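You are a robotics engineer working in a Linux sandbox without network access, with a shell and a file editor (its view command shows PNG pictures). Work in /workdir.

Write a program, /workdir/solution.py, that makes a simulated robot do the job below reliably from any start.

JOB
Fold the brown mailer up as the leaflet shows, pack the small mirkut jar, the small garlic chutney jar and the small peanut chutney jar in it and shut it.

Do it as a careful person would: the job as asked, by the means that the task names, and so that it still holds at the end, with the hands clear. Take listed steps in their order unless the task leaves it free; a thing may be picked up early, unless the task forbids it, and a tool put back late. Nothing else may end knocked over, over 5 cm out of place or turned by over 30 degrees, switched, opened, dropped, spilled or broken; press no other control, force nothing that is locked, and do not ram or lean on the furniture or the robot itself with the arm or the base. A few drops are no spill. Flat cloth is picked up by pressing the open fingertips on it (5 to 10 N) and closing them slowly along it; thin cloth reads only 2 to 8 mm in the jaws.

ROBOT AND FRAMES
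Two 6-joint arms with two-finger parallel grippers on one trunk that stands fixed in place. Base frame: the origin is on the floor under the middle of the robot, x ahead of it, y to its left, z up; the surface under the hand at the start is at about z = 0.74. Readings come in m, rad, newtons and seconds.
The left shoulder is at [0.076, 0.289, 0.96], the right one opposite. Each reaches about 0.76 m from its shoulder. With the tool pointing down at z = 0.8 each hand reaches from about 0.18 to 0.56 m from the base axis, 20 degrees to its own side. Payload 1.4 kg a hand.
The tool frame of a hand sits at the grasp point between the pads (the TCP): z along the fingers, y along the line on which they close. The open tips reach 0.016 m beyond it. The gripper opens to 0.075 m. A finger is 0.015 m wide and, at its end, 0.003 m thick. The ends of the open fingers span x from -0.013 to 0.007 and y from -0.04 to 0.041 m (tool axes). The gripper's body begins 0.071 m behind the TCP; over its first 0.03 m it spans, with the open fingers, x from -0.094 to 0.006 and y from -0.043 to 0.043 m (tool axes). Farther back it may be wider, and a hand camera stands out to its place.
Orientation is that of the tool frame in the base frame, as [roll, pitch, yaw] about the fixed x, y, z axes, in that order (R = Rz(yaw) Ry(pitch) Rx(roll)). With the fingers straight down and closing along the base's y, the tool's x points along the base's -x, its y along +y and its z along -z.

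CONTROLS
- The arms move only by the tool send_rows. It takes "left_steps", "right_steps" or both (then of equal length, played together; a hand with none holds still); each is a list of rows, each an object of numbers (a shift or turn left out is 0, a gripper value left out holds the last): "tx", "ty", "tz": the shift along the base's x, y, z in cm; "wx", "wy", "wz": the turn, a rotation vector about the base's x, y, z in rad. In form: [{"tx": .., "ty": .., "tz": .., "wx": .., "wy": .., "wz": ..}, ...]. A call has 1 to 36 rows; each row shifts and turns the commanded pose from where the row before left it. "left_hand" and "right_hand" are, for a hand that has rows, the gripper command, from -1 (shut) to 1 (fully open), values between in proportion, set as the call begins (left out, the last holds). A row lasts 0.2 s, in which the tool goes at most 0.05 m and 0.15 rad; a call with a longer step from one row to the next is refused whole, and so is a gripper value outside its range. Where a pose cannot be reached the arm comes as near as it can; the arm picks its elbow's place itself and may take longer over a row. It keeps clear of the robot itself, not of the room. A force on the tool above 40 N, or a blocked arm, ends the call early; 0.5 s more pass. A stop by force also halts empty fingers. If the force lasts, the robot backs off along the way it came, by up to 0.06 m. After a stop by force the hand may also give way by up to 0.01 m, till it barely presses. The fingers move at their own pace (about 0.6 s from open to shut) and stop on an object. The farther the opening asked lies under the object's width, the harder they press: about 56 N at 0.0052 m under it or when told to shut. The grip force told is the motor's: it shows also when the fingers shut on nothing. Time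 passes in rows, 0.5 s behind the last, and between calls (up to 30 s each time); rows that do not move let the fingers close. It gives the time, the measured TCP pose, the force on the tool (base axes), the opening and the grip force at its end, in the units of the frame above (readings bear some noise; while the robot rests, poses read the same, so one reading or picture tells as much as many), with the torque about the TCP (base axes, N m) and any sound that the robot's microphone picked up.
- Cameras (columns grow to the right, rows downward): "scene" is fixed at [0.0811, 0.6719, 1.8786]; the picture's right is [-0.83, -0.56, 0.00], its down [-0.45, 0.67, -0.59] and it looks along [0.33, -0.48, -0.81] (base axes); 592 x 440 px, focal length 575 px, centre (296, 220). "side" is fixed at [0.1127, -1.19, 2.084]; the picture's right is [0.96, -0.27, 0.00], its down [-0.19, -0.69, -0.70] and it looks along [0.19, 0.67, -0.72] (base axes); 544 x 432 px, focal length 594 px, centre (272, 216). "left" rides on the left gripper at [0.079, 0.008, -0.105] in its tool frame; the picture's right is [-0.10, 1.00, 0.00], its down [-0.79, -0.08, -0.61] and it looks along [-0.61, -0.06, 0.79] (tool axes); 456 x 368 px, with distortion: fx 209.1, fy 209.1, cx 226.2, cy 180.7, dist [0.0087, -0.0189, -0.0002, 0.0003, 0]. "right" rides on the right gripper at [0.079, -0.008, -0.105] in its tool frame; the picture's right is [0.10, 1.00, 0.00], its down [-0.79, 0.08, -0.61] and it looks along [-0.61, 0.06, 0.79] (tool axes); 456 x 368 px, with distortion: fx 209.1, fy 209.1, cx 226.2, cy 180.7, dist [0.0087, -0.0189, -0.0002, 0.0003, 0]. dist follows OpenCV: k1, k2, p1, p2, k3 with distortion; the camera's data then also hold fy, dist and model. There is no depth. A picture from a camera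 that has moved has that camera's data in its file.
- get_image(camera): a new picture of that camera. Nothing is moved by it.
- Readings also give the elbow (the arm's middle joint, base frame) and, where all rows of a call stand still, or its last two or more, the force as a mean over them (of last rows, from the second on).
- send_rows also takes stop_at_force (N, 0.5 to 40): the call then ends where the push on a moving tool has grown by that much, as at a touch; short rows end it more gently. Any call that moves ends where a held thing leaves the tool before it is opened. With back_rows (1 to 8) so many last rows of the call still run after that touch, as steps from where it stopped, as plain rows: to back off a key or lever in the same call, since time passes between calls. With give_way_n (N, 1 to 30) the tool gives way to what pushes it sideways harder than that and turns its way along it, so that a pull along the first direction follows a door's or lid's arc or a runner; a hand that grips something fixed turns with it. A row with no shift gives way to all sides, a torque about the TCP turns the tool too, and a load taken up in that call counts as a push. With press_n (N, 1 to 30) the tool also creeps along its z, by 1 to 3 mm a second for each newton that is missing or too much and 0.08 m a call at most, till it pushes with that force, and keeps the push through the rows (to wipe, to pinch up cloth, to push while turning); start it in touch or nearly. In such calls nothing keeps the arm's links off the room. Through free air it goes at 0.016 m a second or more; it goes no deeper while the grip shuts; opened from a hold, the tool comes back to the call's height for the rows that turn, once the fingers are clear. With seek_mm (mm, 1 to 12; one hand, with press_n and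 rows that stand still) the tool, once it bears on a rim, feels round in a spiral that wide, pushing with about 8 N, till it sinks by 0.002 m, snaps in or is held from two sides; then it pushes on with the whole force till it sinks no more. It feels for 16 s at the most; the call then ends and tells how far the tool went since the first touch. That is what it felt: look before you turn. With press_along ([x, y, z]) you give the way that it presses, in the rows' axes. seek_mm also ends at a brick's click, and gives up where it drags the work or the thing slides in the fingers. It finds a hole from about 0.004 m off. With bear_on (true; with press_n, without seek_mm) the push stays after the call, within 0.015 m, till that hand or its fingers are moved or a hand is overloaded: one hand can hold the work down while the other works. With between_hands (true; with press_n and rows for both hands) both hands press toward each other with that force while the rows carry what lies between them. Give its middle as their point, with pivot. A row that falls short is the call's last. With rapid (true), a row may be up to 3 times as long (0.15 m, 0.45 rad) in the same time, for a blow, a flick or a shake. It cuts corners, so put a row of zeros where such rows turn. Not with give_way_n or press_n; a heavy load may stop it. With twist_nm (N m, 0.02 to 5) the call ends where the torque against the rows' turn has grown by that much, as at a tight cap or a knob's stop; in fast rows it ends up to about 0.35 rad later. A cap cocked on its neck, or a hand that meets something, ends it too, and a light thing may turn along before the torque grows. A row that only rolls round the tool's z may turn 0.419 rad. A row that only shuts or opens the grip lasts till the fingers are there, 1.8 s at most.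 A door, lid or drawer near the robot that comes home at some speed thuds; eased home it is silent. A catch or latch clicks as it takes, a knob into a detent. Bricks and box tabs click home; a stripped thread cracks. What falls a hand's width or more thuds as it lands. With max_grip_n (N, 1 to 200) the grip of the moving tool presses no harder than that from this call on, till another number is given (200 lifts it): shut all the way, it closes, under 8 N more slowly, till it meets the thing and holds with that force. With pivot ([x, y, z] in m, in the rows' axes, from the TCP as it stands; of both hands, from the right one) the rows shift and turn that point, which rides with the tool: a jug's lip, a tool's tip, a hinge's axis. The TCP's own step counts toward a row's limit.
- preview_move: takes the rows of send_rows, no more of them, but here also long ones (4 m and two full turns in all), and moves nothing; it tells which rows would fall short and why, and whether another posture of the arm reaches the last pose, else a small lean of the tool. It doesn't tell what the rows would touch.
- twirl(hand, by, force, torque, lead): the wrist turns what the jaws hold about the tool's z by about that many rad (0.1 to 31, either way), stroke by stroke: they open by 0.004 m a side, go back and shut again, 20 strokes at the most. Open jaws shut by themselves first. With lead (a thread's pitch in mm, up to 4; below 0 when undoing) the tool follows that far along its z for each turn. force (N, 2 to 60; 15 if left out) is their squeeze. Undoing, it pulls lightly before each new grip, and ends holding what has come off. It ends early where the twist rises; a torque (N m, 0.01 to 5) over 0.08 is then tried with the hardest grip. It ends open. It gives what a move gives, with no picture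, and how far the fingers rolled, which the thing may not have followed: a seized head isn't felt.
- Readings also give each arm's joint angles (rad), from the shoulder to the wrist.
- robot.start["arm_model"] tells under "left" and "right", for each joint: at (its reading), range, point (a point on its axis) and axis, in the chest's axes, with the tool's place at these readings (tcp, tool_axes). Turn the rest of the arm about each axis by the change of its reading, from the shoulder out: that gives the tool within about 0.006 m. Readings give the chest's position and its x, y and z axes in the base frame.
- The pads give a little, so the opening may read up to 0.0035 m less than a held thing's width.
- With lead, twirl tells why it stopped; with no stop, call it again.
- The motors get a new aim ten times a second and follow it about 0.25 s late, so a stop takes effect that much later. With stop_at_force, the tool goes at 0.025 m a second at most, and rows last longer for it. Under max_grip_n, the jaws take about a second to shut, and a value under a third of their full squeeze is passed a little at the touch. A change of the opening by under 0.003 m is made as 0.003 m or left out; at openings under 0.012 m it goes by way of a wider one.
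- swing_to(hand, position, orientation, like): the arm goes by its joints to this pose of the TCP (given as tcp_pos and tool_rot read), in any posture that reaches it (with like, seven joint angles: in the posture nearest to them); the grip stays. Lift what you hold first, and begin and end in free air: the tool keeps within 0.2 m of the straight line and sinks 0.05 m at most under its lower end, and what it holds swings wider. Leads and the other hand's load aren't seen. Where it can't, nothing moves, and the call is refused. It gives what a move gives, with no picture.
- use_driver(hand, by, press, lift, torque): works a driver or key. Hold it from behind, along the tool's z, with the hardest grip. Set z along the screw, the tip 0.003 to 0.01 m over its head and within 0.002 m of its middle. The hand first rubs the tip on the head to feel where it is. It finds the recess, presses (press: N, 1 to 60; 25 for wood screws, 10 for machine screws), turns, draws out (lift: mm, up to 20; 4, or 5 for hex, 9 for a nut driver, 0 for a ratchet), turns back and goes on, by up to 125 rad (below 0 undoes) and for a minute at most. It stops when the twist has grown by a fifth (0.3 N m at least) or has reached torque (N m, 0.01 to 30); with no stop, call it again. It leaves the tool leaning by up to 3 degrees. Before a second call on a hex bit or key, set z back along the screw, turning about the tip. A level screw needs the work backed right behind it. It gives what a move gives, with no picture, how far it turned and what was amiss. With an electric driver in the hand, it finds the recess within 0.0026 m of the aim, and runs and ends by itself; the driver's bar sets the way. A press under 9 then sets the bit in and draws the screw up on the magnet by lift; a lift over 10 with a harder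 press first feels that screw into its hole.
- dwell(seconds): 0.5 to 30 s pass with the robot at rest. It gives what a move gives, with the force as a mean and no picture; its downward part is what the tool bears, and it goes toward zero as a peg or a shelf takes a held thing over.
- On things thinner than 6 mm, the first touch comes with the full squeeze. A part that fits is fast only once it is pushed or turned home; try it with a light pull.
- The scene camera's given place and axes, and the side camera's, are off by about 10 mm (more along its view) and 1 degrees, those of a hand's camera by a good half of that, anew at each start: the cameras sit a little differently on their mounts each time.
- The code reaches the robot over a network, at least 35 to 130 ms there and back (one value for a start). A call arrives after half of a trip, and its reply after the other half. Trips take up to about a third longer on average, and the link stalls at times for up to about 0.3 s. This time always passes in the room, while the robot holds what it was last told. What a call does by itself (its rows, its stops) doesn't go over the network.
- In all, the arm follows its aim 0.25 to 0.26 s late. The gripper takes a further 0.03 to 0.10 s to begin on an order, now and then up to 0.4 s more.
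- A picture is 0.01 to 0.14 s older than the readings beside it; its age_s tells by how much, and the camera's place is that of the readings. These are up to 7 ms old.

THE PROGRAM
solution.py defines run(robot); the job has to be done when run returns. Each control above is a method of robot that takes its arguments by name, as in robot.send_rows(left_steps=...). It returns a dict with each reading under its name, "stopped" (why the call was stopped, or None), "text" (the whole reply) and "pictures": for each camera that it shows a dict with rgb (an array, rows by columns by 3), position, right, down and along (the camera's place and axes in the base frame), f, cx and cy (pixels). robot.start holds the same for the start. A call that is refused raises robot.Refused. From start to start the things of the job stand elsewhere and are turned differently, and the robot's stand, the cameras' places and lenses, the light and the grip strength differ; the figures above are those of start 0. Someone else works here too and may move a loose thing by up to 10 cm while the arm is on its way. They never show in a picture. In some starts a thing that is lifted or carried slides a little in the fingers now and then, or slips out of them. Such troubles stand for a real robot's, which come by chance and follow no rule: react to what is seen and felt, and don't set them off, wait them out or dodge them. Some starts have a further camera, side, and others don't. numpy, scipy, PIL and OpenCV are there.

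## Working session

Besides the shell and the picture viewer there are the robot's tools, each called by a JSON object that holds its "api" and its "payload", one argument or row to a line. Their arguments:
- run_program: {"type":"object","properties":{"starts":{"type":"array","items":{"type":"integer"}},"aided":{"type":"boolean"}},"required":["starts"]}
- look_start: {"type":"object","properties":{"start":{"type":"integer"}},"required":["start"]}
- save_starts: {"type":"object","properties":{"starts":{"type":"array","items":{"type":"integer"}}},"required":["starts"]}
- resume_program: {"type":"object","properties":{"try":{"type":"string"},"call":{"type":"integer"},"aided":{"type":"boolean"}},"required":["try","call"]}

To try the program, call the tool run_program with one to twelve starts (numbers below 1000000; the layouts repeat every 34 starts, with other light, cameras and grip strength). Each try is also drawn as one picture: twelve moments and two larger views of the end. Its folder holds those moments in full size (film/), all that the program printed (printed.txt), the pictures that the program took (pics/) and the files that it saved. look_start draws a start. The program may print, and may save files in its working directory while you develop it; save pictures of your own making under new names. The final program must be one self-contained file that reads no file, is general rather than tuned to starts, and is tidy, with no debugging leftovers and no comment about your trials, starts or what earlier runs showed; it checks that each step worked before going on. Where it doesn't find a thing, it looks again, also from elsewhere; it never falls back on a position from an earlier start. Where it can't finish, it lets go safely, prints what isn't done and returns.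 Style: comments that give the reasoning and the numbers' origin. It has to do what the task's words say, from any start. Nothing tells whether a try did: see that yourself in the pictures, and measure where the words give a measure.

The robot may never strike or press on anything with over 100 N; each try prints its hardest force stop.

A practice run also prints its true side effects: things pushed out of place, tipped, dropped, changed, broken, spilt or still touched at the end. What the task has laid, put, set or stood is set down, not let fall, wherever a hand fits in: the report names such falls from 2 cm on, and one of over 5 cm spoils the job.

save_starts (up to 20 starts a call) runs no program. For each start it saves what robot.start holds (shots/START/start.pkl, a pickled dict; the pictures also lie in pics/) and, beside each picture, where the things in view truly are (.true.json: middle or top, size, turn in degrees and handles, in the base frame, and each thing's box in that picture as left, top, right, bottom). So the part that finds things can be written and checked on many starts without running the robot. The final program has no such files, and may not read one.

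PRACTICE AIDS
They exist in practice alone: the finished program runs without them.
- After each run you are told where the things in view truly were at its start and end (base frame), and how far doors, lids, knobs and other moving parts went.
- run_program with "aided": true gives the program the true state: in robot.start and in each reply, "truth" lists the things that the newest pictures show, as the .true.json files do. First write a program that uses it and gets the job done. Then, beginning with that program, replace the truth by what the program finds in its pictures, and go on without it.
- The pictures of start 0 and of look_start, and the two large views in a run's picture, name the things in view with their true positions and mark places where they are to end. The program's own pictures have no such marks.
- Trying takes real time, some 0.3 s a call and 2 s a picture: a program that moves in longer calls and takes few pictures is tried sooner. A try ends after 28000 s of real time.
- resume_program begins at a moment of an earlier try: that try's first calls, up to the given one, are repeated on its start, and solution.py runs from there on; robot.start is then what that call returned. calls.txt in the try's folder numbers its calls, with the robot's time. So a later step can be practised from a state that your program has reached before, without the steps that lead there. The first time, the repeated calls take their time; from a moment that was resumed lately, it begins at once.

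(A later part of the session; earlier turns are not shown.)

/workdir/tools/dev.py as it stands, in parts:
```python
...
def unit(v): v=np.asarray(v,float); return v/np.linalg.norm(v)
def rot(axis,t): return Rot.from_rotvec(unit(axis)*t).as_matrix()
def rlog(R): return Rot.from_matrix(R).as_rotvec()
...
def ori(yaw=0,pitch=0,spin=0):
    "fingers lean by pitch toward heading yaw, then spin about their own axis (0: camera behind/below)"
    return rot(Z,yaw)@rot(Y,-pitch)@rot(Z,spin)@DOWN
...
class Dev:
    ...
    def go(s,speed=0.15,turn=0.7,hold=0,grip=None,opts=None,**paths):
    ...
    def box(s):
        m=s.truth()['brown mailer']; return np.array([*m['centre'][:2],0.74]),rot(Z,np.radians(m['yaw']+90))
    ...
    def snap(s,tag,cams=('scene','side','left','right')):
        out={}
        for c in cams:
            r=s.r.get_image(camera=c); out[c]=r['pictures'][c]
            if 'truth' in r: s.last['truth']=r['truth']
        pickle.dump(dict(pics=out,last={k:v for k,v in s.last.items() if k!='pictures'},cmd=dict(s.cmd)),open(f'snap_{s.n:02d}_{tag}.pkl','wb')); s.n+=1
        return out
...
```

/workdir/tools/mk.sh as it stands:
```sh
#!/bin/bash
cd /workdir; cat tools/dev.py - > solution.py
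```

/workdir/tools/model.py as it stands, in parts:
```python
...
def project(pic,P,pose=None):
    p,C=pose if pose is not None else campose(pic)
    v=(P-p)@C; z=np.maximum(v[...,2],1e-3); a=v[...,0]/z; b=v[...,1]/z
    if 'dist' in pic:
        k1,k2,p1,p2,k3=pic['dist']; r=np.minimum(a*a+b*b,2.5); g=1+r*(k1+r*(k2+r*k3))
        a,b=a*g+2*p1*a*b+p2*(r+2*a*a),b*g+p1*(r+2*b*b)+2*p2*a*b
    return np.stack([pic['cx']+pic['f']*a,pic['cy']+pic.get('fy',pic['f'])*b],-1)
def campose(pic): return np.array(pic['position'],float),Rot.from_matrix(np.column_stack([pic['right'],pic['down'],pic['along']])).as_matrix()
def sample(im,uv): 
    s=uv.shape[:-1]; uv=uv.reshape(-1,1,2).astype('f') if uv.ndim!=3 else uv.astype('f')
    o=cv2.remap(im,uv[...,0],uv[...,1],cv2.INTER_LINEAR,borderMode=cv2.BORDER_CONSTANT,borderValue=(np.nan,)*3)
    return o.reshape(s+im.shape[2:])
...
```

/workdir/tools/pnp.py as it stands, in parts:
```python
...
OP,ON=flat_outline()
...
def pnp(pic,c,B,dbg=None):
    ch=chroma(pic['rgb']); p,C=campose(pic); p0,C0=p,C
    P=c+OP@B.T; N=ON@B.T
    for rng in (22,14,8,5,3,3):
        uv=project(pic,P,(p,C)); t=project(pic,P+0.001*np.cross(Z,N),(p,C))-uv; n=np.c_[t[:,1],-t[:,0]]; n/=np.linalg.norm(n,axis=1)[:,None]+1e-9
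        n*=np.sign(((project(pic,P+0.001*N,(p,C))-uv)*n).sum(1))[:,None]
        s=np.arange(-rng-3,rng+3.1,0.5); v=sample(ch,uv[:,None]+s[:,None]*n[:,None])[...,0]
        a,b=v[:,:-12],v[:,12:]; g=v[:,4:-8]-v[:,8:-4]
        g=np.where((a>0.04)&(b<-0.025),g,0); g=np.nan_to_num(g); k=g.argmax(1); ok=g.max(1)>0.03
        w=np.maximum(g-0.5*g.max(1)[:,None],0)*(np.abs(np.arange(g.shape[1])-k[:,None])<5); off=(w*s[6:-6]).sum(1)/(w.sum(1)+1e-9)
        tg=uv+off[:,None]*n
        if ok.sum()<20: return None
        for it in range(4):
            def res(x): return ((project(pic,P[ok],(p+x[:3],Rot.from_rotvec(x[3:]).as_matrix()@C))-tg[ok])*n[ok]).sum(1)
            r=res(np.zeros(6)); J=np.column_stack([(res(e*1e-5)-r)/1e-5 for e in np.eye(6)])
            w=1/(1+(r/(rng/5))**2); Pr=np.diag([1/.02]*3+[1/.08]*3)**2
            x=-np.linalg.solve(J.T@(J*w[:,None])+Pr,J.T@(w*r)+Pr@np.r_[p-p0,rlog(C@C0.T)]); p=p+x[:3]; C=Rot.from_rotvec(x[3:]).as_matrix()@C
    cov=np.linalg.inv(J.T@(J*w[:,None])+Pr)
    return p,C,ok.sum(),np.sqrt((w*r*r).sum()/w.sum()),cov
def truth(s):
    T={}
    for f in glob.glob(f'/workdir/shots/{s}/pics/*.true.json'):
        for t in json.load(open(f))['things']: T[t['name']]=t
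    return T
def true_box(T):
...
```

View /workdir/v/s.png

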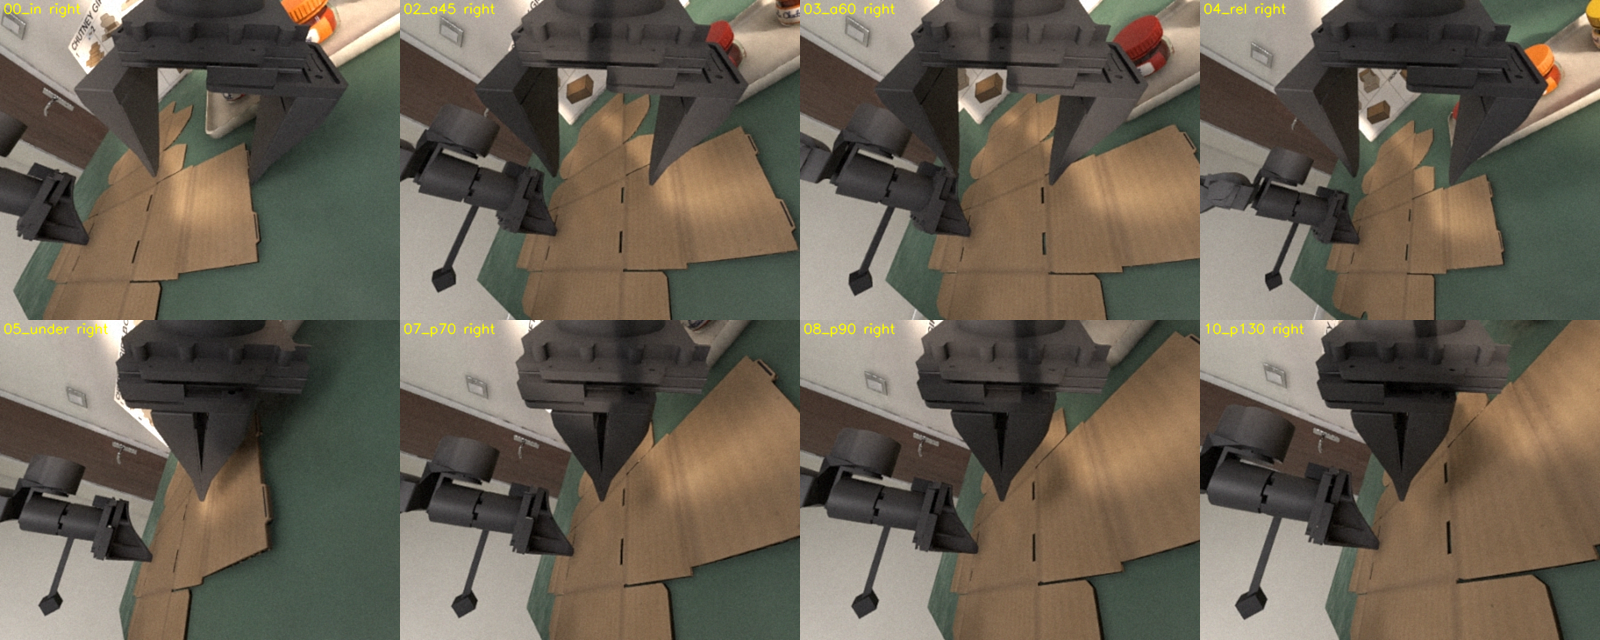

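```bash
cd /workdir
tools/mk.sh <<'E'
def run(robot):
    d=Dev(robot); c,B=d.box(); rng=np.random.default_rng(1)
    d.go(right=([0.3,-0.35,1.0],ori(0,0)),left=([0.3,0.3,1.0],ori(0,0)))
    for h,s in (('left',1),('right',-1)):
        n=0
        while n<36:
            p=np.array([rng.uniform(0.3,0.55),c[1]+s*rng.uniform(-0.12,0.22),rng.uniform(0.80,0.92)])
            head=np.arctan2(p[1]-0.3*s,p[0]-0.06); r=np.hypot(p[1]-0.3*s,p[0]-0.06)
            to=np.arctan2(c[1]-p[1],c[0]+0.05-p[0])
            pitch=rng.uniform(0,0.7); yaw=head+rng.uniform(-1,1); spin=rng.uniform(-1.3,1.3)+head-yaw
            R=ori(yaw,pitch,spin)
            if r-0.2*pitch*np.cos(yaw-head)>0.45 or r<0.2 or (p[1]<-0.03 and p[0]>0.42 and p[2]<0.85): continue
            cam=p+R@[0.079,0,-0.105]; al=R@[-0.61,0,0.79]
            if al@unit(c+[0.05,0,0]-cam)<0.8: continue
            d.go(**{h:(p,R)},hold=2,speed=0.2); d.snap(h,(h,)); n+=1
        d.go(**{h:([0.3,0.35*s,1.0],ori(0,0))})
    d.snap('end',('scene','side'))
E
```

```text
(no output)
```

{"api": "run_program", "payload": {
  "starts": [0,6],
  "aided": true
}}

```text
start 0: the program ran to its end; ended at 193 s after 149 calls; force stops 0; side effects: none; picture: runs/010_start0/film.png
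truly, at the start (base frame, m): brown mailer middle [0.384, 0.118, 0.741], turned -84.0 degrees; small mirkut jar middle [0.551, -0.104, 0.766], turned -152.0 degrees; brown mailer inside top [0.388, 0.118, 0.743], turned -84.0 degrees; small garlic chutney jar middle [0.563, -0.185, 0.766], turned -152.0 degrees; small peanut chutney jar middle [0.575, -0.266, 0.766], turned -152.0 degrees; brown mailer front wall middle [0.295, 0.108, 0.741], turned to 0.0 degrees (shut 90.0, open 0.0); brown mailer right front ear middle [0.309, -0.011, 0.741], turned to -0.0 degrees (shut 90.0, open 0.0); brown mailer right outer wall middle [0.398, -0.014, 0.741], turned to -0.0 degrees (shut 90.0, open 0.0); brown mailer left front ear middle [0.283, 0.228, 0.741], turned to -0.0 degrees (shut 90.0, open 0.0); brown mailer right wall top middle [0.402, -0.05, 0.741], turned to 0.0 degrees (shut 90.0, open 0.0); brown mailer back wall middle [0.474, 0.127, 0.741], turned to -0.0 degrees (shut 90.0, open 0.0); brown mailer left outer wall middle [0.37, 0.249, 0.741], turned to -0.0 degrees (shut 90.0, open 0.0); brown mailer right back ear middle [0.485, 0.008, 0.741], turned to 0.0 degrees (shut 90.0, open 0.0); rice tin middle [0.365, -0.585, 0.762], turned -90.0 degrees; brown mailer right inner wall middle [0.406, -0.086, 0.741], turned to 0.0 degrees (shut 90.0, open 0.0); brown mailer left wall top middle [0.366, 0.286, 0.741], turned to 0.0 degrees (shut 90.0, open 0.0)
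truly, at the end (base frame, m): brown mailer middle [0.384, 0.118, 0.741], turned -84.0 degrees; small mirkut jar middle [0.551, -0.104, 0.766], turned -152.0 degrees; brown mailer inside top [0.388, 0.118, 0.743], turned -84.0 degrees; small garlic chutney jar middle [0.563, -0.185, 0.766], turned -152.0 degrees; small peanut chutney jar middle [0.575, -0.266, 0.766], turned -152.0 degrees; brown mailer left inner wall middle [0.362, 0.322, 0.741], turned to 0.0 degrees (shut 90.0, open 0.0); brown mailer left wall top middle [0.366, 0.286, 0.741], turned to 0.0 degrees (shut 90.0, open 0.0); brown mailer left outer wall middle [0.37, 0.249, 0.741], turned to -0.0 degrees (shut 90.0, open 0.0); brown mailer left front ear middle [0.283, 0.228, 0.741], turned to -0.0 degrees (shut 90.0, open 0.0); brown mailer left back ear middle [0.459, 0.246, 0.741], turned to 0.0 degrees (shut 90.0, open 0.0); rice tin middle [0.365, -0.585, 0.762], turned -90.0 degrees; brown mailer front wall middle [0.295, 0.108, 0.741], turned to 0.0 degrees (shut 90.0, open 0.0); brown mailer left lid wing middle [0.55, 0.248, 0.741], turned to 0.0 degrees (shut 90.0, open 0.0); brown mailer right inner wall middle [0.406, -0.086, 0.741], turned to 0.0 degrees (shut 90.0, open 0.0); brown mailer back wall middle [0.474, 0.127, 0.741], turned to -0.0 degrees (shut 90.0, open 0.0); top lunch tin middle [0.505, -0.585, 0.762], turned -90.0 degrees
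truly, parts that move: brown mailer front wall turns from 90 (shut) to 0 (open) degrees: 0 at the start, 0 to 0 on the way, 0 at the end; brown mailer right front ear turns from 90 (shut) to 0 (open) degrees: -0 at the start, -0 to -0 on the way, -0 at the end; brown mailer right outer wall turns from 90 (shut) to 0 (open) degrees: -0 at the start, -0 to -0 on the way, -0 at the end; brown mailer left front ear turns from 90 (shut) to 0 (open) degrees: -0 at the start, -0 to -0 on the way, -0 at the end; brown mailer right wall top turns from 90 (shut) to 0 (open) degrees: 0 at the start, 0 to 0 on the way, 0 at the end; brown mailer back wall turns from 90 (shut) to 0 (open) degrees: -0 at the start, -0 to -0 on the way, -0 at the end; brown mailer left outer wall turns from 90 (shut) to 0 (open) degrees: -0 at the start, -0 to -0 on the way, -0 at the end; brown mailer right back ear turns from 90 (shut) to 0 (open) degrees: 0 at the start, 0 to 0 on the way, 0 at the end

start 6: the program ran to its end; ended at 196 s after 149 calls; force stops 0; side effects: none; picture: runs/010_start6/film.png
truly, at the start (base frame, m): brown mailer middle [0.415, 0.156, 0.741], turned -82.0 degrees; small mirkut jar middle [0.668, -0.229, 0.766], turned 125.0 degrees; brown mailer inside top [0.419, 0.156, 0.743], turned -82.0 degrees; small garlic chutney jar middle [0.588, -0.25, 0.766], turned 125.0 degrees; small peanut chutney jar middle [0.509, -0.27, 0.766], turned 125.0 degrees; brown mailer front wall middle [0.326, 0.143, 0.741], turned to 0.0 degrees (shut 90.0, open 0.0); brown mailer right front ear middle [0.344, 0.024, 0.741], turned to -0.0 degrees (shut 90.0, open 0.0); brown mailer left front ear middle [0.311, 0.262, 0.741], turned to -0.0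 degrees (shut 90.0, open 0.0); brown mailer right outer wall middle [0.434, 0.025, 0.741], turned to -0.0 degrees (shut 90.0, open 0.0); brown mailer left outer wall middle [0.397, 0.286, 0.741], turned to -0.0 degrees (shut 90.0, open 0.0); brown mailer right wall top middle [0.439, -0.011, 0.741], turned to 0.0 degrees (shut 90.0, open 0.0); brown mailer back wall middle [0.505, 0.168, 0.741], turned to -0.0 degrees (shut 90.0, open 0.0); brown mailer left wall top middle [0.391, 0.323, 0.741], turned to 0.0 degrees (shut 90.0, open 0.0); brown mailer right inner wall middle [0.444, -0.047, 0.741], turned to 0.0 degrees (shut 90.0, open 0.0); brown mailer right back ear middle [0.52, 0.049, 0.741], turned to 0.0 degrees (shut 90.0, open 0.0); brown mailer left back ear middle [0.486, 0.287, 0.741], turned to 0.0 degrees (shut 90.0, open 0.0)
truly, at the end (base frame, m): brown mailer middle [0.415, 0.156, 0.741], turned -82.0 degrees; small mirkut jar middle [0.668, -0.229, 0.766], turned 125.0 degrees; brown mailer inside top [0.419, 0.156, 0.743], turned -82.0 degrees; small garlic chutney jar middle [0.588, -0.25, 0.766], turned 125.0 degrees; small peanut chutney jar middle [0.509, -0.27, 0.766], turned 125.0 degrees; brown mailer left inner wall middle [0.386, 0.359, 0.741], turned to 0.0 degrees (shut 90.0, open 0.0); brown mailer left front ear middle [0.311, 0.262, 0.741], turned to -0.0 degrees (shut 90.0, open 0.0); brown mailer left wall top middle [0.391, 0.323, 0.741], turned to 0.0 degrees (shut 90.0, open 0.0); brown mailer left outer wall middle [0.397, 0.286, 0.741], turned to -0.0 degrees (shut 90.0, open 0.0); brown mailer left back ear middle [0.486, 0.287, 0.741], turned to 0.0 degrees (shut 90.0, open 0.0); brown mailer front wall middle [0.326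, 0.143, 0.741], turned to 0.0 degrees (shut 90.0, open 0.0); brown mailer back wall middle [0.505, 0.168, 0.741], turned to -0.0 degrees (shut 90.0, open 0.0); brown mailer left lid wing middle [0.576, 0.292, 0.741], turned to 0.0 degrees (shut 90.0, open 0.0); rice tin middle [0.415, -0.635, 0.762], turned -90.0 degrees; jar tray middle [0.588, -0.25, 0.747], turned -165.0 degrees; brown mailer right front ear middle [0.344, 0.024, 0.741], turned to -0.0 degrees (shut 90.0, open 0.0)
truly, parts that move: brown mailer front wall turns from 90 (shut) to 0 (open) degrees: 0 at the start, 0 to 0 on the way, 0 at the end; brown mailer right front ear turns from 90 (shut) to 0 (open) degrees: -0 at the start, -0 to -0 on the way, -0 at the end; brown mailer left front ear turns from 90 (shut) to 0 (open) degrees: -0 at the start, -0 to -0 on the way, -0 at the end; brown mailer right outer wall turns from 90 (shut) to 0 (open) degrees: -0 at the start, -0 to -0 on the way, -0 at the end; brown mailer left outer wall turns from 90 (shut) to 0 (open) degrees: -0 at the start, -0 to -0 on the way, -0 at the end; brown mailer right wall top turns from 90 (shut) to 0 (open) degrees: 0 at the start, 0 to 0 on the way, 0 at the end; brown mailer back wall turns from 90 (shut) to 0 (open) degrees: -0 at the start, -0 to -0 on the way, -0 at the end; brown mailer left wall top turns from 90 (shut) to 0 (open) degrees: 0 at the start, 0 to 0 on the way, 0 at the end
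```

```bash
cd /workdir; cat > tools/calfit.py <<'E'
exec(open('/workdir/tools/pnp.py').read().split("if __name__")[0])
import sys; sys.path.insert(0,'/workdir/tools'); from kin import Arm
from scipy.optimize import least_squares
data={}
for s in (0,6):
    st=pickle.load(open(f'shots/{s}/start.pkl','rb')); c,B=true_box(truth(s))
    for h in('left','right'):
        arm=Arm(st,h); L=[]
        for f in sorted(glob.glob(f'runs/010_start{s}/snap*_{h}.pkl')):
            d=pickle.load(open(f,'rb')); o=pnp(d['pics'][h],c,B)
            if o is None or o[2]<90 or o[3]>0.55: continue
            q=np.array(d['last'][h+'_joint angles'])[[0,1,3,4,5,6]]
            pt=np.array(d['last'][h+'_tcp_pos']); Rt=Rot.from_euler('xyz',d['last'][h+'_tool_rot']).as_matrix()
            L.append(dict(q=q,pt=pt,Rt=Rt,cam0=campose(d['pics'][h]),cam=o[:2],cov=o[4],F=d['last'][h+'_mean force']))
        data[s,h]=(arm,L); 
        e=np.array([np.r_[(arm.fk(l['q'])[0]-l['pt'])*1e3,np.degrees(rlog(arm.fk(l['q'])[1]@l['Rt'].T))] for l in L])
        print(s,h,len(L),'fk-read',e.mean(0).round(2),e.std(0).round(2))
pickle.dump(data,open('v/cal.pkl','wb'))
E
python3 tools/calfit.py
cat > tools/calfit2.py <<'E'
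exec(open('/workdir/tools/dev.py').read())
import sys; sys.path.insert(0,'/workdir/tools'); from kin import Arm
from scipy.optimize import least_squares
np.set_printoptions(precision=2)
data=pickle.load(open('v/cal.pkl','rb'))
def grav(P,A,p,R):
    # point masses: upper arm, forearm, wrist, gripper
    M=[(1.47,(P[1]+P[2])/2,2),(0.98,(P[2]+P[3])/2,3),(0.47,P[4],4),(0.4,P[5],5),(0.6,p+R@[-0.04,0,-0.1],6)]
    return np.array([sum(A[j]@np.cross(c-P[j],[0,0,-9.81*m]) for m,c,k in M if k>j) for j in range(6)])
for key,(arm,L) in data.items():
    for l in L:
        p,R,P,A=arm.fk(l['q'],True); l['tau']=grav(P,A,p,R); l['fk']=(p,R); l['W']=np.linalg.cholesky(np.linalg.inv(l['cov']*0.3+np.diag([2e-4]*3+[1e-3]*3)**2)).T
    def pred(l,x,mode):
        dq=x[:6].copy()
        if mode>=1: dq+=x[12:18]*l['tau']
        if mode>=2: dq+=x[18:24]*np.tanh(l['tau']/0.05)
        if mode>=3: dq+=x[24:30]*(l['q']-np.mean([k['q'] for k in L],0))
        p,R=arm.fk(l['q']+dq); dR=R@l['fk'][1].T
        pt=l['pt']+p-l['fk'][0]; Rt=dR@l['Rt']
        cp=l['Rt'].T@(l['cam0'][0]-l['pt'])+x[6:9]; cR=Rot.from_rotvec(x[9:12]).as_matrix()@l['Rt'].T@l['cam0'][1]
        pc,Rc=pt+Rt@cp,Rt@cR
        if mode>=4:
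            G=Rot.from_rotvec(x[33:36]).as_matrix(); o=np.array([.4,.1,.74]); pc=o+G@(pc-o)+x[30:33]; Rc=G@Rc
        return pc,Rc,pt,Rt
    for mode in (0,1,2,3,4):
        def res(x):
            r=[]
            for l in L:
                p,R,_,_=pred(l,x,mode); r.append(l['W']@np.r_[l['cam'][0]-p,rlog(l['cam'][1]@R.T)])
            return np.r_[np.concatenate(r),x/np.r_[[.05]*6,[.005]*3,[.01]*3,[.01]*6,[.01]*6,[.02]*6,[.003]*3,[.005]*3]]
        o=least_squares(res,np.zeros(36),loss='soft_l1',x_scale=1e-2); x=o.x
        E=[]
        for l in L:
            p,R,pt,Rt=pred(l,x,mode); dR=l['cam'][1]@R.T; tip=pt+0.016*Rt[:,2]; E.append(np.r_[(l['cam'][0]+dR@(tip-p)-tip)*1e3,np.degrees(rlog(dR))])
        E=np.array(E); print(key,mode,'cost %.0f'%o.cost,'res',1.48*np.median(np.abs(E),0),'max',np.abs(E[:,:3]).max().round(1))
        if mode in(1,4): print('    dq',np.degrees(x[:6]),'mount',x[6:9]*1e3,np.degrees(x[9:12]),'\n    k',np.degrees(x[12:18]),'play',np.degrees(x[18:24]),'gain',x[24:30]*100,'base',x[30:33]*1e3,np.degrees(x[33:]))
E
python3 tools/calfit2.py
```

```text
0 left 36 fk-read [ 0.05 -0.18 -0.06 -0.01 -0.01  0.01] [0.27 0.22 0.28 0.06 0.06 0.05]
0 right 36 fk-read [-0.09 -0.19 -0.14 -0.01 -0.   -0.  ] [0.34 0.27 0.25 0.05 0.06 0.06]
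6 left 36 fk-read [-0.16  0.02 -0.06 -0.    0.01 -0.01] [0.27 0.27 0.29 0.05 0.07 0.06]
6 right 22 fk-read [-0.02  0.01 -0.    0.01 -0.01 -0.02] [0.27 0.23 0.3  0.08 0.04 0.04]
(0, 'left') 0 cost 802 res [2.29 4.07 2.77 0.53 0.29 0.2 ] max 7.7
(0, 'left') 1 cost 677 res [1.47 3.93 1.72 0.6  0.33 0.18] max 6.4
    dq [ 2.01 -4.86  3.94 -5.11  2.25 -1.9 ] mount [-3.05 -1.48  6.92] [-0.09  0.14  0.12] 
    k [-0.    0.19  0.04  0.21  2.01  0.06] play [0. 0. 0. 0. 0. 0.] gain [0. 0. 0. 0. 0. 0.] base [0. 0. 0.] [0. 0. 0.]
(0, 'left') 2 cost 676 res [1.46 3.94 1.73 0.62 0.33 0.19] max 6.3
(0, 'left') 3 cost 620 res [2.23 3.45 1.61 0.6  0.28 0.25] max 4.9
(0, 'left') 4 cost 187 res [0.6  1.   0.99 0.24 0.11 0.24] max 2.9
    dq [ 0.83 -0.94  0.72 -3.57  1.63 -3.13] mount [-3.84 -0.81  6.05] [-0.07  0.06  0.12] 
    k [ 0.    0.06  0.02 -0.31 -0.   -0.01] play [-0.   -0.04  0.03 -0.09  0.06 -0.1 ] gain [-0.33 -0.83 -0.89 -1.22 -0.7  -0.06] base [-11.48  -3.32   1.04] [ 0.08 -0.73  0.31]
(0, 'right') 0 cost 496 res [1.1  2.24 1.76 0.29 0.18 0.19] max 4.2
(0, 'right') 1 cost 438 res [1.2  1.81 1.63 0.25 0.13 0.18] max 4.2
    dq [-0.7   0.29 -1.2   1.95 -0.34 -2.6 ] mount [ 2.48 -0.24 -1.26] [-0.64  0.57 -0.06] 
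    k [-0.    0.04 -0.03  0.94  0.55 -0.03] play [0. 0. 0. 0. 0. 0.] gain [0. 0. 0. 0. 0. 0.] base [0. 0. 0.] [0. 0. 0.]
(0, 'right') 2 cost 433 res [1.24 1.93 1.57 0.25 0.12 0.17] max 4.1
(0, 'right') 3 cost 363 res [0.99 1.14 1.78 0.24 0.13 0.19] max 4.2
(0, 'right') 4 cost 202 res [0.86 0.52 0.84 0.08 0.08 0.14] max 2.4
    dq [-0.2  -1.14  2.36  1.21 -0.85 -1.88] mount [ 2.34 -0.53 -5.76] [-0.59  0.46 -0.04] 
    k [-0.    0.05 -0.24  0.76 -0.31 -0.01] play [ 0.   -0.04  0.07  0.05  0.12 -0.13] gain [-0.66 -0.89 -1.13 -0.24 -0.89  0.03] base [12.04  2.44 -2.56] [-0.3  -0.72  0.08]
(6, 'left') 0 cost 673 res [1.81 4.43 1.49 0.26 0.16 0.18] max 7.5
(6, 'left') 1 cost 603 res [0.96 4.58 1.23 0.22 0.17 0.19] max 6.9
    dq [-0.    1.31 -2.19  2.16  1.1  -0.33] mount [-5.68 -1.9   5.03] [0.25 0.04 0.19] 
    k [ 0.   -0.07  0.2   0.55 -0.57 -0.11] play [0. 0. 0. 0. 0. 0.] gain [0. 0. 0. 0. 0. 0.] base [0. 0. 0.] [0. 0. 0.]
(6, 'left') 2 cost 592 res [0.77 4.5  1.19 0.23 0.16 0.19] max 6.8
(6, 'left') 3 cost 486 res [0.69 2.37 0.92 0.38 0.21 0.26] max 4.8
(6, 'left') 4 cost 154 res [0.38 0.91 0.56 0.11 0.09 0.13] max 2.7
    dq [ 0.33 -0.37  0.41  2.51  0.8   0.07] mount [-3.78 -2.92  0.41] [0.16 0.04 0.08] 
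    k [ 0.    0.02  0.11 -0.38  0.01  0.  ] play [-0.   -0.01  0.02  0.08  0.01  0.03] gain [-0.63 -0.37 -0.7  -1.38 -0.95 -0.03] base [15.94 -0.38  0.35] [ 0.07 -1.02 -0.07]
(6, 'right') 0 cost 216 res [1.02 1.48 2.76 0.31 0.32 0.32] max 7.0
(6, 'right') 1 cost 193 res [1.04 1.31 1.43 0.26 0.37 0.28] max 6.2
    dq [-0.37 -1.97  0.74 -1.49 -1.05  1.18] mount [  5.94  -2.2  -11.95] [ 0.46 -0.77  0.11] 
    k [ 0.    0.11  0.21 -0.13  0.    0.19] play [0. 0. 0. 0. 0. 0.] gain [0. 0. 0. 0. 0. 0.] base [0. 0. 0.] [0. 0. 0.]
(6, 'right') 2 cost 187 res [1.19 1.13 1.35 0.28 0.37 0.3 ] max 6.1
(6, 'right') 3 cost 176 res [1.25 0.82 1.56 0.22 0.39 0.36] max 6.0
(6, 'right') 4 cost 112 res [1.22 1.18 1.03 0.21 0.23 0.24] max 3.9
    dq [-0.52 -1.32  0.25 -1.21 -1.67  1.41] mount [ 4.63 -3.25 -9.73] [ 0.42 -0.55  0.14] 
    k [-0.    0.19  0.03  0.45 -0.06  0.03] play [-0.   -0.05  0.01 -0.04  0.22  1.13] gain [ 0.29 -0.38  1.38  1.26  0.84  0.12] base [-0.46 -1.76  7.3 ] [ 0.12 -1.23  0.06]
```

```bash
cd /workdir; python3 - <<'E'
s=open('tools/pnp.py').read()
s=s.replace("    P=c+OP@B.T; N=ON@B.T\n","    P=c+OP@B.T; N=ON@B.T; P[((p-P)*N).sum(1)>0,2]-=0.0028\n")
s=s.replace("    return p,C,ok.sum()","    if dbg is not None: dbg.append((np.where(ok)[0],r/np.maximum(np.abs(((project(pic,P[ok]+0.001*N[ok],(p,C))-project(pic,P[ok],(p,C)))*n[ok]).sum(1)),1e-3),((p-P[ok])*N[ok]).sum(1)>0))\n    return p,C,ok.sum()")
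open('tools/pnp.py','w').write(s)
s=open('tools/calfit.py').read()
s=s.replace("data={}","data={};dbg=[]").replace("o=pnp(d['pics'][h],c,B)","o=pnp(d['pics'][h],c,B,dbg)")
s+='''
I=np.concatenate([d[0] for d in dbg]); r=-np.concatenate([d[1] for d in dbg]); near=np.concatenate([d[2] for d in dbg])
key=[(round(ON[i,0],2),round(abs(ON[i,1]),2),round(float(OP[i]@ON[i])*1e3)) for i in I]
for k in sorted(set(key)):
    m=np.array([x==k for x in key])
    if m.sum()>150: print([float(a) for a in k],m.sum(),'near %.2f far %.2f'%tuple(np.median(r[m&q]) if (m&q).sum()>20 else np.nan for q in (near,~near)))
'''
open('tools/calfit.py','w').write(s)
E
python3 tools/calfit.py
python3 - <<'E'
s=open('/workdir/tools/calfit2.py').read()
s=s.replace("mode>=1","'g' in mode").replace("mode>=2","'p' in mode").replace("mode>=3","'s' in mode").replace("mode>=4","'b' in mode").replace("Rot.from_rotvec(x[33:36])","Rot.from_rotvec(x[33:36]*('r' in mode))").replace("(0,1,2,3,4)","('b','bg','br','bs','bgpsr')").replace("mode in(1,4)","mode in('bg',)").replace("[.003]*3","[.015]*3")
open('/workdir/tools/calfit2.py','w').write(s)
E
python3 tools/calfit2.py
```

```text
0 left 36 fk-read [ 0.05 -0.18 -0.06 -0.01 -0.01  0.01] [0.27 0.22 0.28 0.06 0.06 0.05]
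0 right 36 fk-read [-0.09 -0.19 -0.14 -0.01 -0.   -0.  ] [0.34 0.27 0.25 0.05 0.06 0.06]
6 left 36 fk-read [-0.16  0.02 -0.06 -0.    0.01 -0.01] [0.27 0.27 0.29 0.05 0.07 0.06]
6 right 20 fk-read [-0.02 -0.02 -0.02 -0.   -0.01 -0.03] [0.27 0.2  0.31 0.07 0.04 0.04]
[-1.0, 0.0, 58.0] 337 near 0.10 far 0.13
[-1.0, 0.0, 124.0] 1552 near 0.05 far 0.07
[-1.0, 0.05, 62.0] 1130 near 0.02 far 0.04
[-1.0, 0.07, 129.0] 386 near -0.79 far -0.80
[-0.88, 0.48, 165.0] 399 near -1.17 far -1.11
[-0.86, 0.51, -59.0] 471 near -0.38 far 0.47
[-0.68, 0.73, -9.0] 712 near -0.43 far 0.02
[-0.55, 0.84, 26.0] 646 near -0.05 far 0.16
[-0.0, 1.0, 83.0] 1427 near -0.21 far 0.19
[-0.0, 1.0, 146.0] 913 near -0.14 far 0.01
[-0.0, 1.0, 148.0] 2268 near 0.04 far -0.00
[0.0, 1.0, 165.0] 168 near 1.31 far 0.35
[-0.0, 1.0, 236.0] 2093 near 0.57 far 0.73
[0.27, 0.96, 154.0] 182 near -0.78 far -0.83
[0.68, 0.73, 254.0] 180 near nan far -1.33
[0.88, 0.48, 165.0] 869 near nan far -0.49
[0.95, 0.33, 244.0] 2027 near nan far -0.17
[0.96, 0.29, 302.0] 363 near nan far -0.91
[1.0, 0.0, 54.0] 179 near nan far -0.00
[1.0, 0.0, 58.0] 521 near nan far 0.23
[1.0, 0.0, 296.0] 2468 near nan far 0.24
[1.0, 0.05, 62.0] 1871 near 0.07 far 0.07
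[1.0, 0.07, 129.0] 710 near nan far -0.34
(0, 'left') b cost 263 res [0.74 0.84 1.27 0.35 0.1  0.17] max 2.6
(0, 'left') bg cost 231 res [0.59 0.73 1.41 0.26 0.11 0.18] max 2.5
    dq [ 0.47 -1.75  0.75 -4.19  1.82 -3.31] mount [-2.99 -1.13  7.52] [-0.09 -0.05  0.1 ] 
    k [0.   0.08 0.05 0.3  0.56 0.07] play [ 0. -0.  0.  0. -0. -0.] gain [-0. -0.  0.  0. -0.  0.] base [-15.06  -5.18  -0.96] [0. 0. 0.]
(0, 'left') br cost 206 res [0.72 0.63 1.2  0.18 0.15 0.17] max 2.3
(0, 'left') bs cost 218 res [0.62 0.75 1.13 0.27 0.1  0.18] max 2.7
(0, 'left') bgpsr cost 156 res [0.62 0.58 0.99 0.13 0.1  0.21] max 2.5
(0, 'right') b cost 313 res [0.99 0.97 1.22 0.26 0.17 0.12] max 3.0
(0, 'right') bg cost 268 res [0.92 0.77 1.17 0.13 0.08 0.14] max 3.3
    dq [-0.28 -1.7   0.87  1.45 -0.46 -2.18] mount [ 3.23  0.26 -5.39] [-0.47  0.42 -0.04] 
    k [-0.    0.08  0.04  0.42  0.56  0.43] play [ 0.  0. -0. -0.  0.  0.] gain [-0. -0.  0.  0.  0.  0.] base [ 8.83  2.48 -5.08] [0. 0. 0.]
(0, 'right') br cost 246 res [0.88 0.88 0.74 0.28 0.17 0.13] max 2.2
(0, 'right') bs cost 248 res [0.86 0.65 1.26 0.17 0.08 0.15] max 3.2
(0, 'right') bgpsr cost 173 res [0.83 0.49 0.73 0.11 0.1  0.12] max 2.6
(6, 'left') b cost 251 res [0.55 0.98 0.77 0.28 0.11 0.11] max 2.2
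(6, 'left') bg cost 215 res [0.28 0.83 1.   0.27 0.1  0.11] max 2.2
    dq [ 0.36 -1.72  0.9   2.11  1.01  0.02] mount [-2.58 -2.8   0.28] [ 0.13 -0.1   0.17] 
    k [ 0.    0.05  0.09  0.19 -0.02  0.04] play [ 0.  0. -0.  0.  0. -0.] gain [ 0. -0. -0. -0. -0. -0.] base [14.18 -0.46 -4.73] [0. 0. 0.]
(6, 'left') br cost 171 res [0.4  0.97 0.6  0.13 0.1  0.1 ] max 2.1
(6, 'left') bs cost 211 res [0.4  0.55 0.94 0.3  0.08 0.1 ] max 2.3
(6, 'left') bgpsr cost 122 res [0.23 0.59 0.44 0.09 0.08 0.11] max 1.8
(6, 'right') b cost 186 res [0.91 1.35 1.93 0.39 0.31 0.28] max 5.1
(6, 'right') bg cost 178 res [1.1  1.49 2.24 0.29 0.33 0.27] max 4.5
    dq [-0.65 -0.85  0.31 -0.62 -1.3   0.95] mount [  7.14  -2.07 -13.46] [ 0.55 -0.8   0.1 ] 
    k [ 0.    0.1  -0.13  0.17 -0.62  0.3 ] play [ 0.  0. -0.  0.  0. -0.] gain [-0. -0.  0.  0. -0.  0.] base [-4.36 -2.73 -3.76] [0. 0. 0.]
(6, 'right') br cost 149 res [1.09 1.78 1.79 0.26 0.4  0.27] max 4.0
(6, 'right') bs cost 166 res [0.9  1.33 1.95 0.25 0.32 0.33] max 4.5
(6, 'right') bgpsr cost 119 res [0.56 1.64 1.89 0.23 0.25 0.25] max 4.7
```

```bash
cd /workdir
python3 - <<'E'
import pickle,glob,cv2,numpy as np
T=[]
for s,h in ((0,'left'),(6,'right')):
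    A=np.mean([pickle.load(open(f,'rb'))['pics'][h]['rgb'].astype('f') for f in sorted(glob.glob(f'runs/010_start{s}/snap*_{h}.pkl'))],0)
    im=cv2.resize(A[140:300,90:370,::-1],None,fx=6,fy=6,interpolation=cv2.INTER_CUBIC); im=np.clip(im*1.8,0,255).astype('uint8')
    for x in range(100,370,20): cv2.putText(im,str(x),((x-90)*6+3,12),0,.4,(255,255,255)); cv2.line(im,((x-90)*6+3,0),((x-90)*6+3,2000),(200,200,200),1)
    for y in range(160,300,20): cv2.putText(im,str(y),(0,(y-140)*6),0,.4,(255,255,255)); cv2.line(im,(0,(y-140)*6+3),(2000,(y-140)*6+3),(200,200,200),1)
    T.append(im[:700])
cv2.imwrite('v/t.png',np.vstack(T))
E
```

```text
(no output)
```

View /workdir/v/t.png

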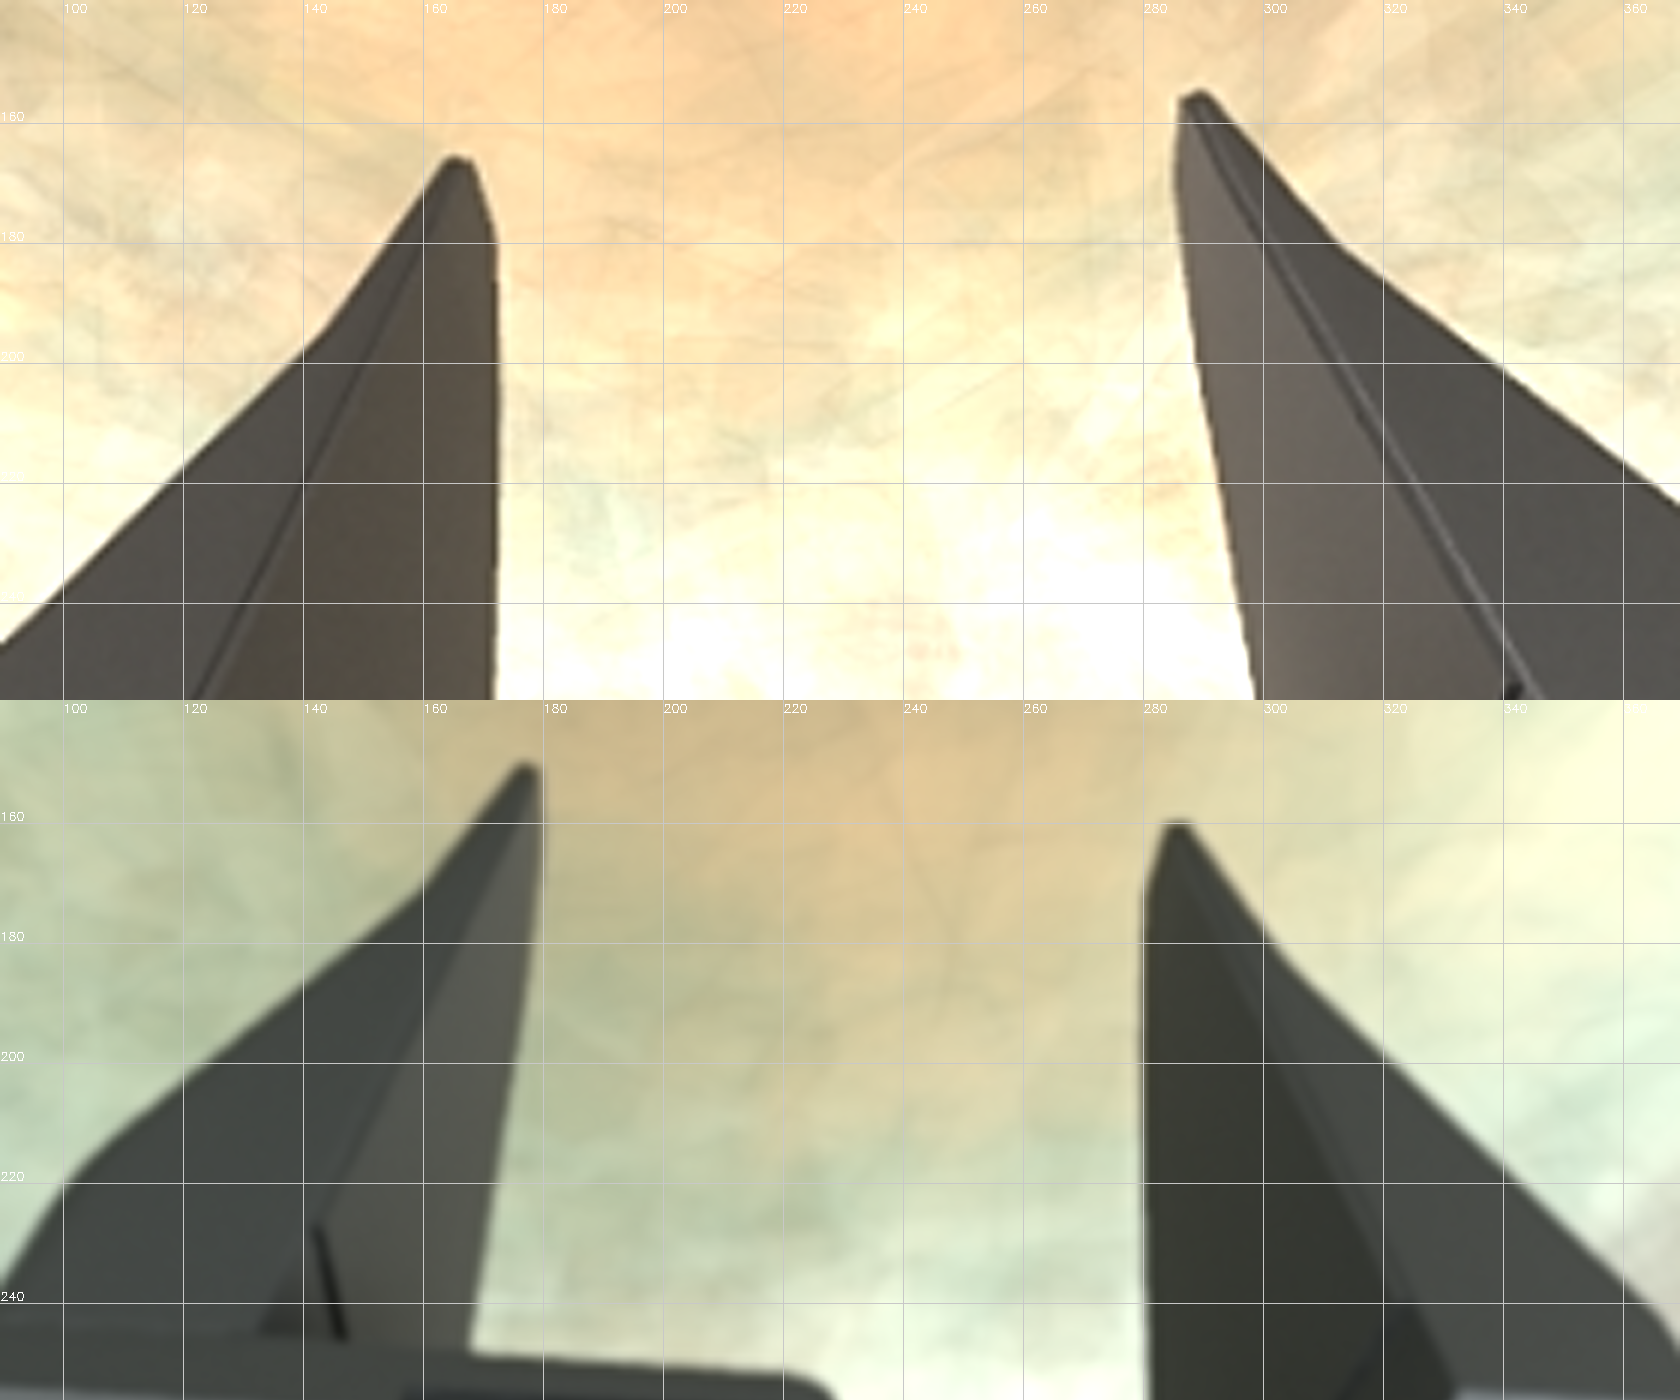

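```bash
cd /workdir; cat > tools/fingerfit.py <<'E'
exec(open('/workdir/tools/pnp.py').read().split("if __name__")[0])
from scipy.optimize import least_squares
def model(m,sg=(1,-1),g=0.0375):
    xa,xb,xc,yd,ye,ze,yf=m/1e3
    V=np.array([[xc,0,-.030],[xb,0,.016],[xa,0,.016],[xa,yd,.016],[.006,ye,ze],[.006,yf,-.034]]); P=[];Q=[]
    for s in sg:
        W=(V+[0,g,0])*[1,s,1]
        for a,b,n in zip(W,W[1:],(12,3,2,8,12)):
            for t in np.linspace(0,1,n+2)[1:-1]: P.append(a+t*(b-a)); Q.append(s*unit(b-a))
    return np.array(P),np.array(Q)
def rel(pic,last,h):
    R=Rot.from_euler('xyz',last[h+'_tool_rot']).as_matrix(); p,C=campose(pic); return R.T@(p-last[h+'_tcp_pos']),R.T@C
def cam(c0,x): return c0[0]+x[:3],Rot.from_rotvec(x[3:]).as_matrix()@c0[1]
def geom(pic,pose,P,Q):
    uv=project(pic,P,pose); t=project(pic,P+1e-4*Q,pose)-uv; t/=np.linalg.norm(t,axis=1)[:,None]; return uv,np.c_[t[:,1],-t[:,0]]
def fit(pic,c0,m,rgb=None):
    P,Q=model(m); L=np.log(cv2.GaussianBlur((pic['rgb'] if rgb is None else rgb).astype('f'),(0,0),0.6).max(-1)+10); Lb=cv2.GaussianBlur(L,(0,0),1.0)
    best=None
    G=np.arange(-.014,.0141,.001)
    for dz in np.arange(-.012,.0121,.003):
        x=np.r_[c0[1][:,2]*dz,0,0,0]; uv,n=geom(pic,cam(c0,x),P,Q)
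        g=np.arange(-24,25,1.5); S=np.stack(np.meshgrid(g,g),-1).reshape(-1,1,2)
        sc=np.clip(sample(Lb,S+uv+2.5*n)-sample(Lb,S+uv-2.5*n),-.3,.4).sum(1); k=np.nanargmax(sc)
        if best is None or sc[k]>best[0]: best=(sc[k],x+np.r_[-c0[1][:,:2]@S[k,0]*(.125-dz)/pic['f'],0,0,0])
    x=best[1]
    for rng in (5,3,2):
        uv,n=geom(pic,cam(c0,x),P,Q); s=np.arange(-rng-1,rng+1.1,.25); v=np.exp(sample(L,uv[:,None]+s[:,None]*n[:,None])); g=(v[:,8:]-v[:,:-8])/v.mean(1)[:,None]
        k=g.argmax(1); ok=g.max(1)>0.15; w=np.maximum(g-.6*g.max(1)[:,None],0)*(np.abs(np.arange(g.shape[1])-k[:,None])<6)
        tg=uv+((w*s[4:-4]).sum(1)/(w.sum(1)+1e-9))[:,None]*n
        o=least_squares(lambda x:np.r_[((project(pic,P,cam(c0,x))-tg)*n).sum(1)*ok/0.4,x/np.r_[[.005]*3,[.008]*3]],x,loss='soft_l1',x_scale=1e-3); x=o.x
    return x,tg,n,ok,np.sqrt(2*o.cost/ok.sum())*0.4
if __name__=='__main__':
    m=np.array([5,-5,-38,2.2,7,-10,16.]); D_=[]
    for s in range(34):
        d=pickle.load(open(f'shots/{s}/start.pkl','rb'))
        for h in('left','right'): D_.append((d['pictures'][h],rel(d['pictures'][h],d,h),s,h))
    for it in range(4):
        F=[fit(p,c0,m) for p,c0,_,_ in D_]; good=[i for i,f in enumerate(F) if f[3].sum()>55 and f[4]<(2 if it==0 else 0.8)]
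        A=np.zeros((7,7));b=np.zeros(7)
        for i in good:
            pic,c0=D_[i][:2]; x,tg,n,ok,_=F[i]
            f=lambda v:np.r_[((project(pic,model(v[:7]*1e3)[0],cam(c0,v[7:]))-tg)*n).sum(1)*ok/0.4,v[7:]/np.r_[[.005]*3,[.008]*3]]
            v=np.r_[m/1e3,x]; r=f(v); J=np.column_stack([(f(v+e*1e-6)-r)/1e-6 for e in np.eye(13)]); w=1/np.sqrt(1+r*r); H=J.T@(J*w[:,None]); g=J.T@(w*r)
            K=H[:7,7:]@np.linalg.inv(H[7:,7:]); A+=H[:7,:7]-K@H[7:,:7]; b+=g[:7]-K@g[7:]
        m=m-np.linalg.solve(A,b)*1e3
        Xs=np.array([F[i][0] for i in good]); print(len(good),m.round(2),'rms',np.median([F[i][4] for i in good]).round(2),'mean',(Xs.mean(0)*1e3).round(1),'sd',(Xs.std(0)*1e3).round(1))
    for s in (0,6):
        for h in('left','right'):
            ds=[pickle.load(open(f,'rb')) for f in sorted(glob.glob(f'runs/010_start{s}/snap*_{h}.pkl'))]
            for k in (0,10): print(s,h,(fit(ds[0]['pics'][h],rel(ds[0]['pics'][h],ds[0]['last'],h),m,np.mean([d['pics'][h]['rgb'] for d in ds[k:k+5]],0))[0]*1e3).round(1))
E
python3 tools/fingerfit.py
```

```text
68 [  3.55  -8.58 -41.08   2.88   6.44 -14.54  14.64] rms 0.39 mean [-0.7 -0.5  0.5 -2.1 -5.5 -0.8] sd [4.2 4.1 5.7 6.2 5.6 7.9]
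68 [  3.24  -9.49 -41.45   2.82   5.92 -14.37  14.12] rms 0.21 mean [-2.9 -0.2  0.9 -1.3 -0.5  0.7] sd [4.1 3.5 5.7 6.9 5.9 5.2]
68 [  3.14  -9.75 -41.51   2.81   5.83 -14.49  13.98] rms 0.2 mean [-3.4 -0.2  1.  -1.3 -0.2  0.6] sd [4.  3.5 5.7 7.7 6.1 5.2]
68 [  3.12  -9.83 -41.52   2.8    5.81 -14.53  13.94] rms 0.2 mean [-3.5 -0.3  1.  -1.4 -0.1  0.5] sd [4.  3.5 5.7 7.9 6.2 5.2]
0 left [ -5.3  -3.    9.  -10.6   1.2   1.1]
0 left [ -5.3  -3.    9.1 -10.4   0.7   1.4]
0 right [-0.1  0.5 -4.8 -2.8  9.8 -2.8]
0 right [-0.1  0.5 -4.9 -3.3 10.4 -2.5]
6 left [-5.9 -2.6  2.8 -2.9  0.7  1.2]
6 left [-6.  -2.6  2.8 -2.6  1.2  1.7]
6 right [ 0.7 -1.9 -8.  13.4 -1.9  0.7]
6 right [ 0.7 -2.4 -7.9 11.  -2.6 -1. ]
```

```bash
cd /workdir; sed -i 's/\[.006,ye,ze\],\[.006,yf,-.034\]/[xa,ye,ze],[xa,yf,-.034]/' tools/fingerfit.py; sed -i 's/range(4):$/range(5):/; s/m=np.array(\[5,-5,-38,2.2,7,-10,16.\])/m=np.array([6.6,-6.3,-38,2.8,6,-11,15.])/' tools/fingerfit.py; python3 tools/fingerfit.py | cut -c1-150 | sed -n '4,13p'
python3 - <<'E'
import cv2
a=cv2.imread('/workdir/v/all1.png');b=cv2.imread('/workdir/v/all2.png')
import numpy as np
cv2.imwrite('/workdir/v/t.png',cv2.resize(np.hstack([a,b]),None,fx=.5,fy=.5,interpolation=cv2.INTER_AREA))
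E
```

```text
68 [  7.34  -5.85 -38.11   2.71   7.42 -10.97  16.94] rms 0.22 mean [-0.1 -0.2  0.9 -1.4  4.7  0.7] sd [4.2 3.8 5.8 5.5 6.3 5.8]
68 [  7.34  -5.86 -38.1    2.71   7.42 -10.96  16.94] rms 0.22 mean [-0.1 -0.3  0.9 -1.4  4.3  0.6] sd [4.2 3.8 5.8 5.5 6.3 5.9]
0 left [-1.7 -2.   9.  -4.9  4.7  4.9]
0 left [-1.7 -1.9  9.1 -4.3  4.2  5.5]
0 right [ 3.5 -0.5 -4.9 -8.4 13.6 -5.4]
0 right [ 3.6 -0.6 -4.9 -9.2 13.7 -5.3]
6 left [-2.4 -2.   2.7  1.   5.3  3.2]
6 left [-2.5 -2.   2.6  1.   6.1  3.5]
6 right [ 4.2 -3.5 -7.9  4.7  1.8 -4. ]
6 right [ 4.2 -4.  -7.9  2.2  1.  -5.7]
```

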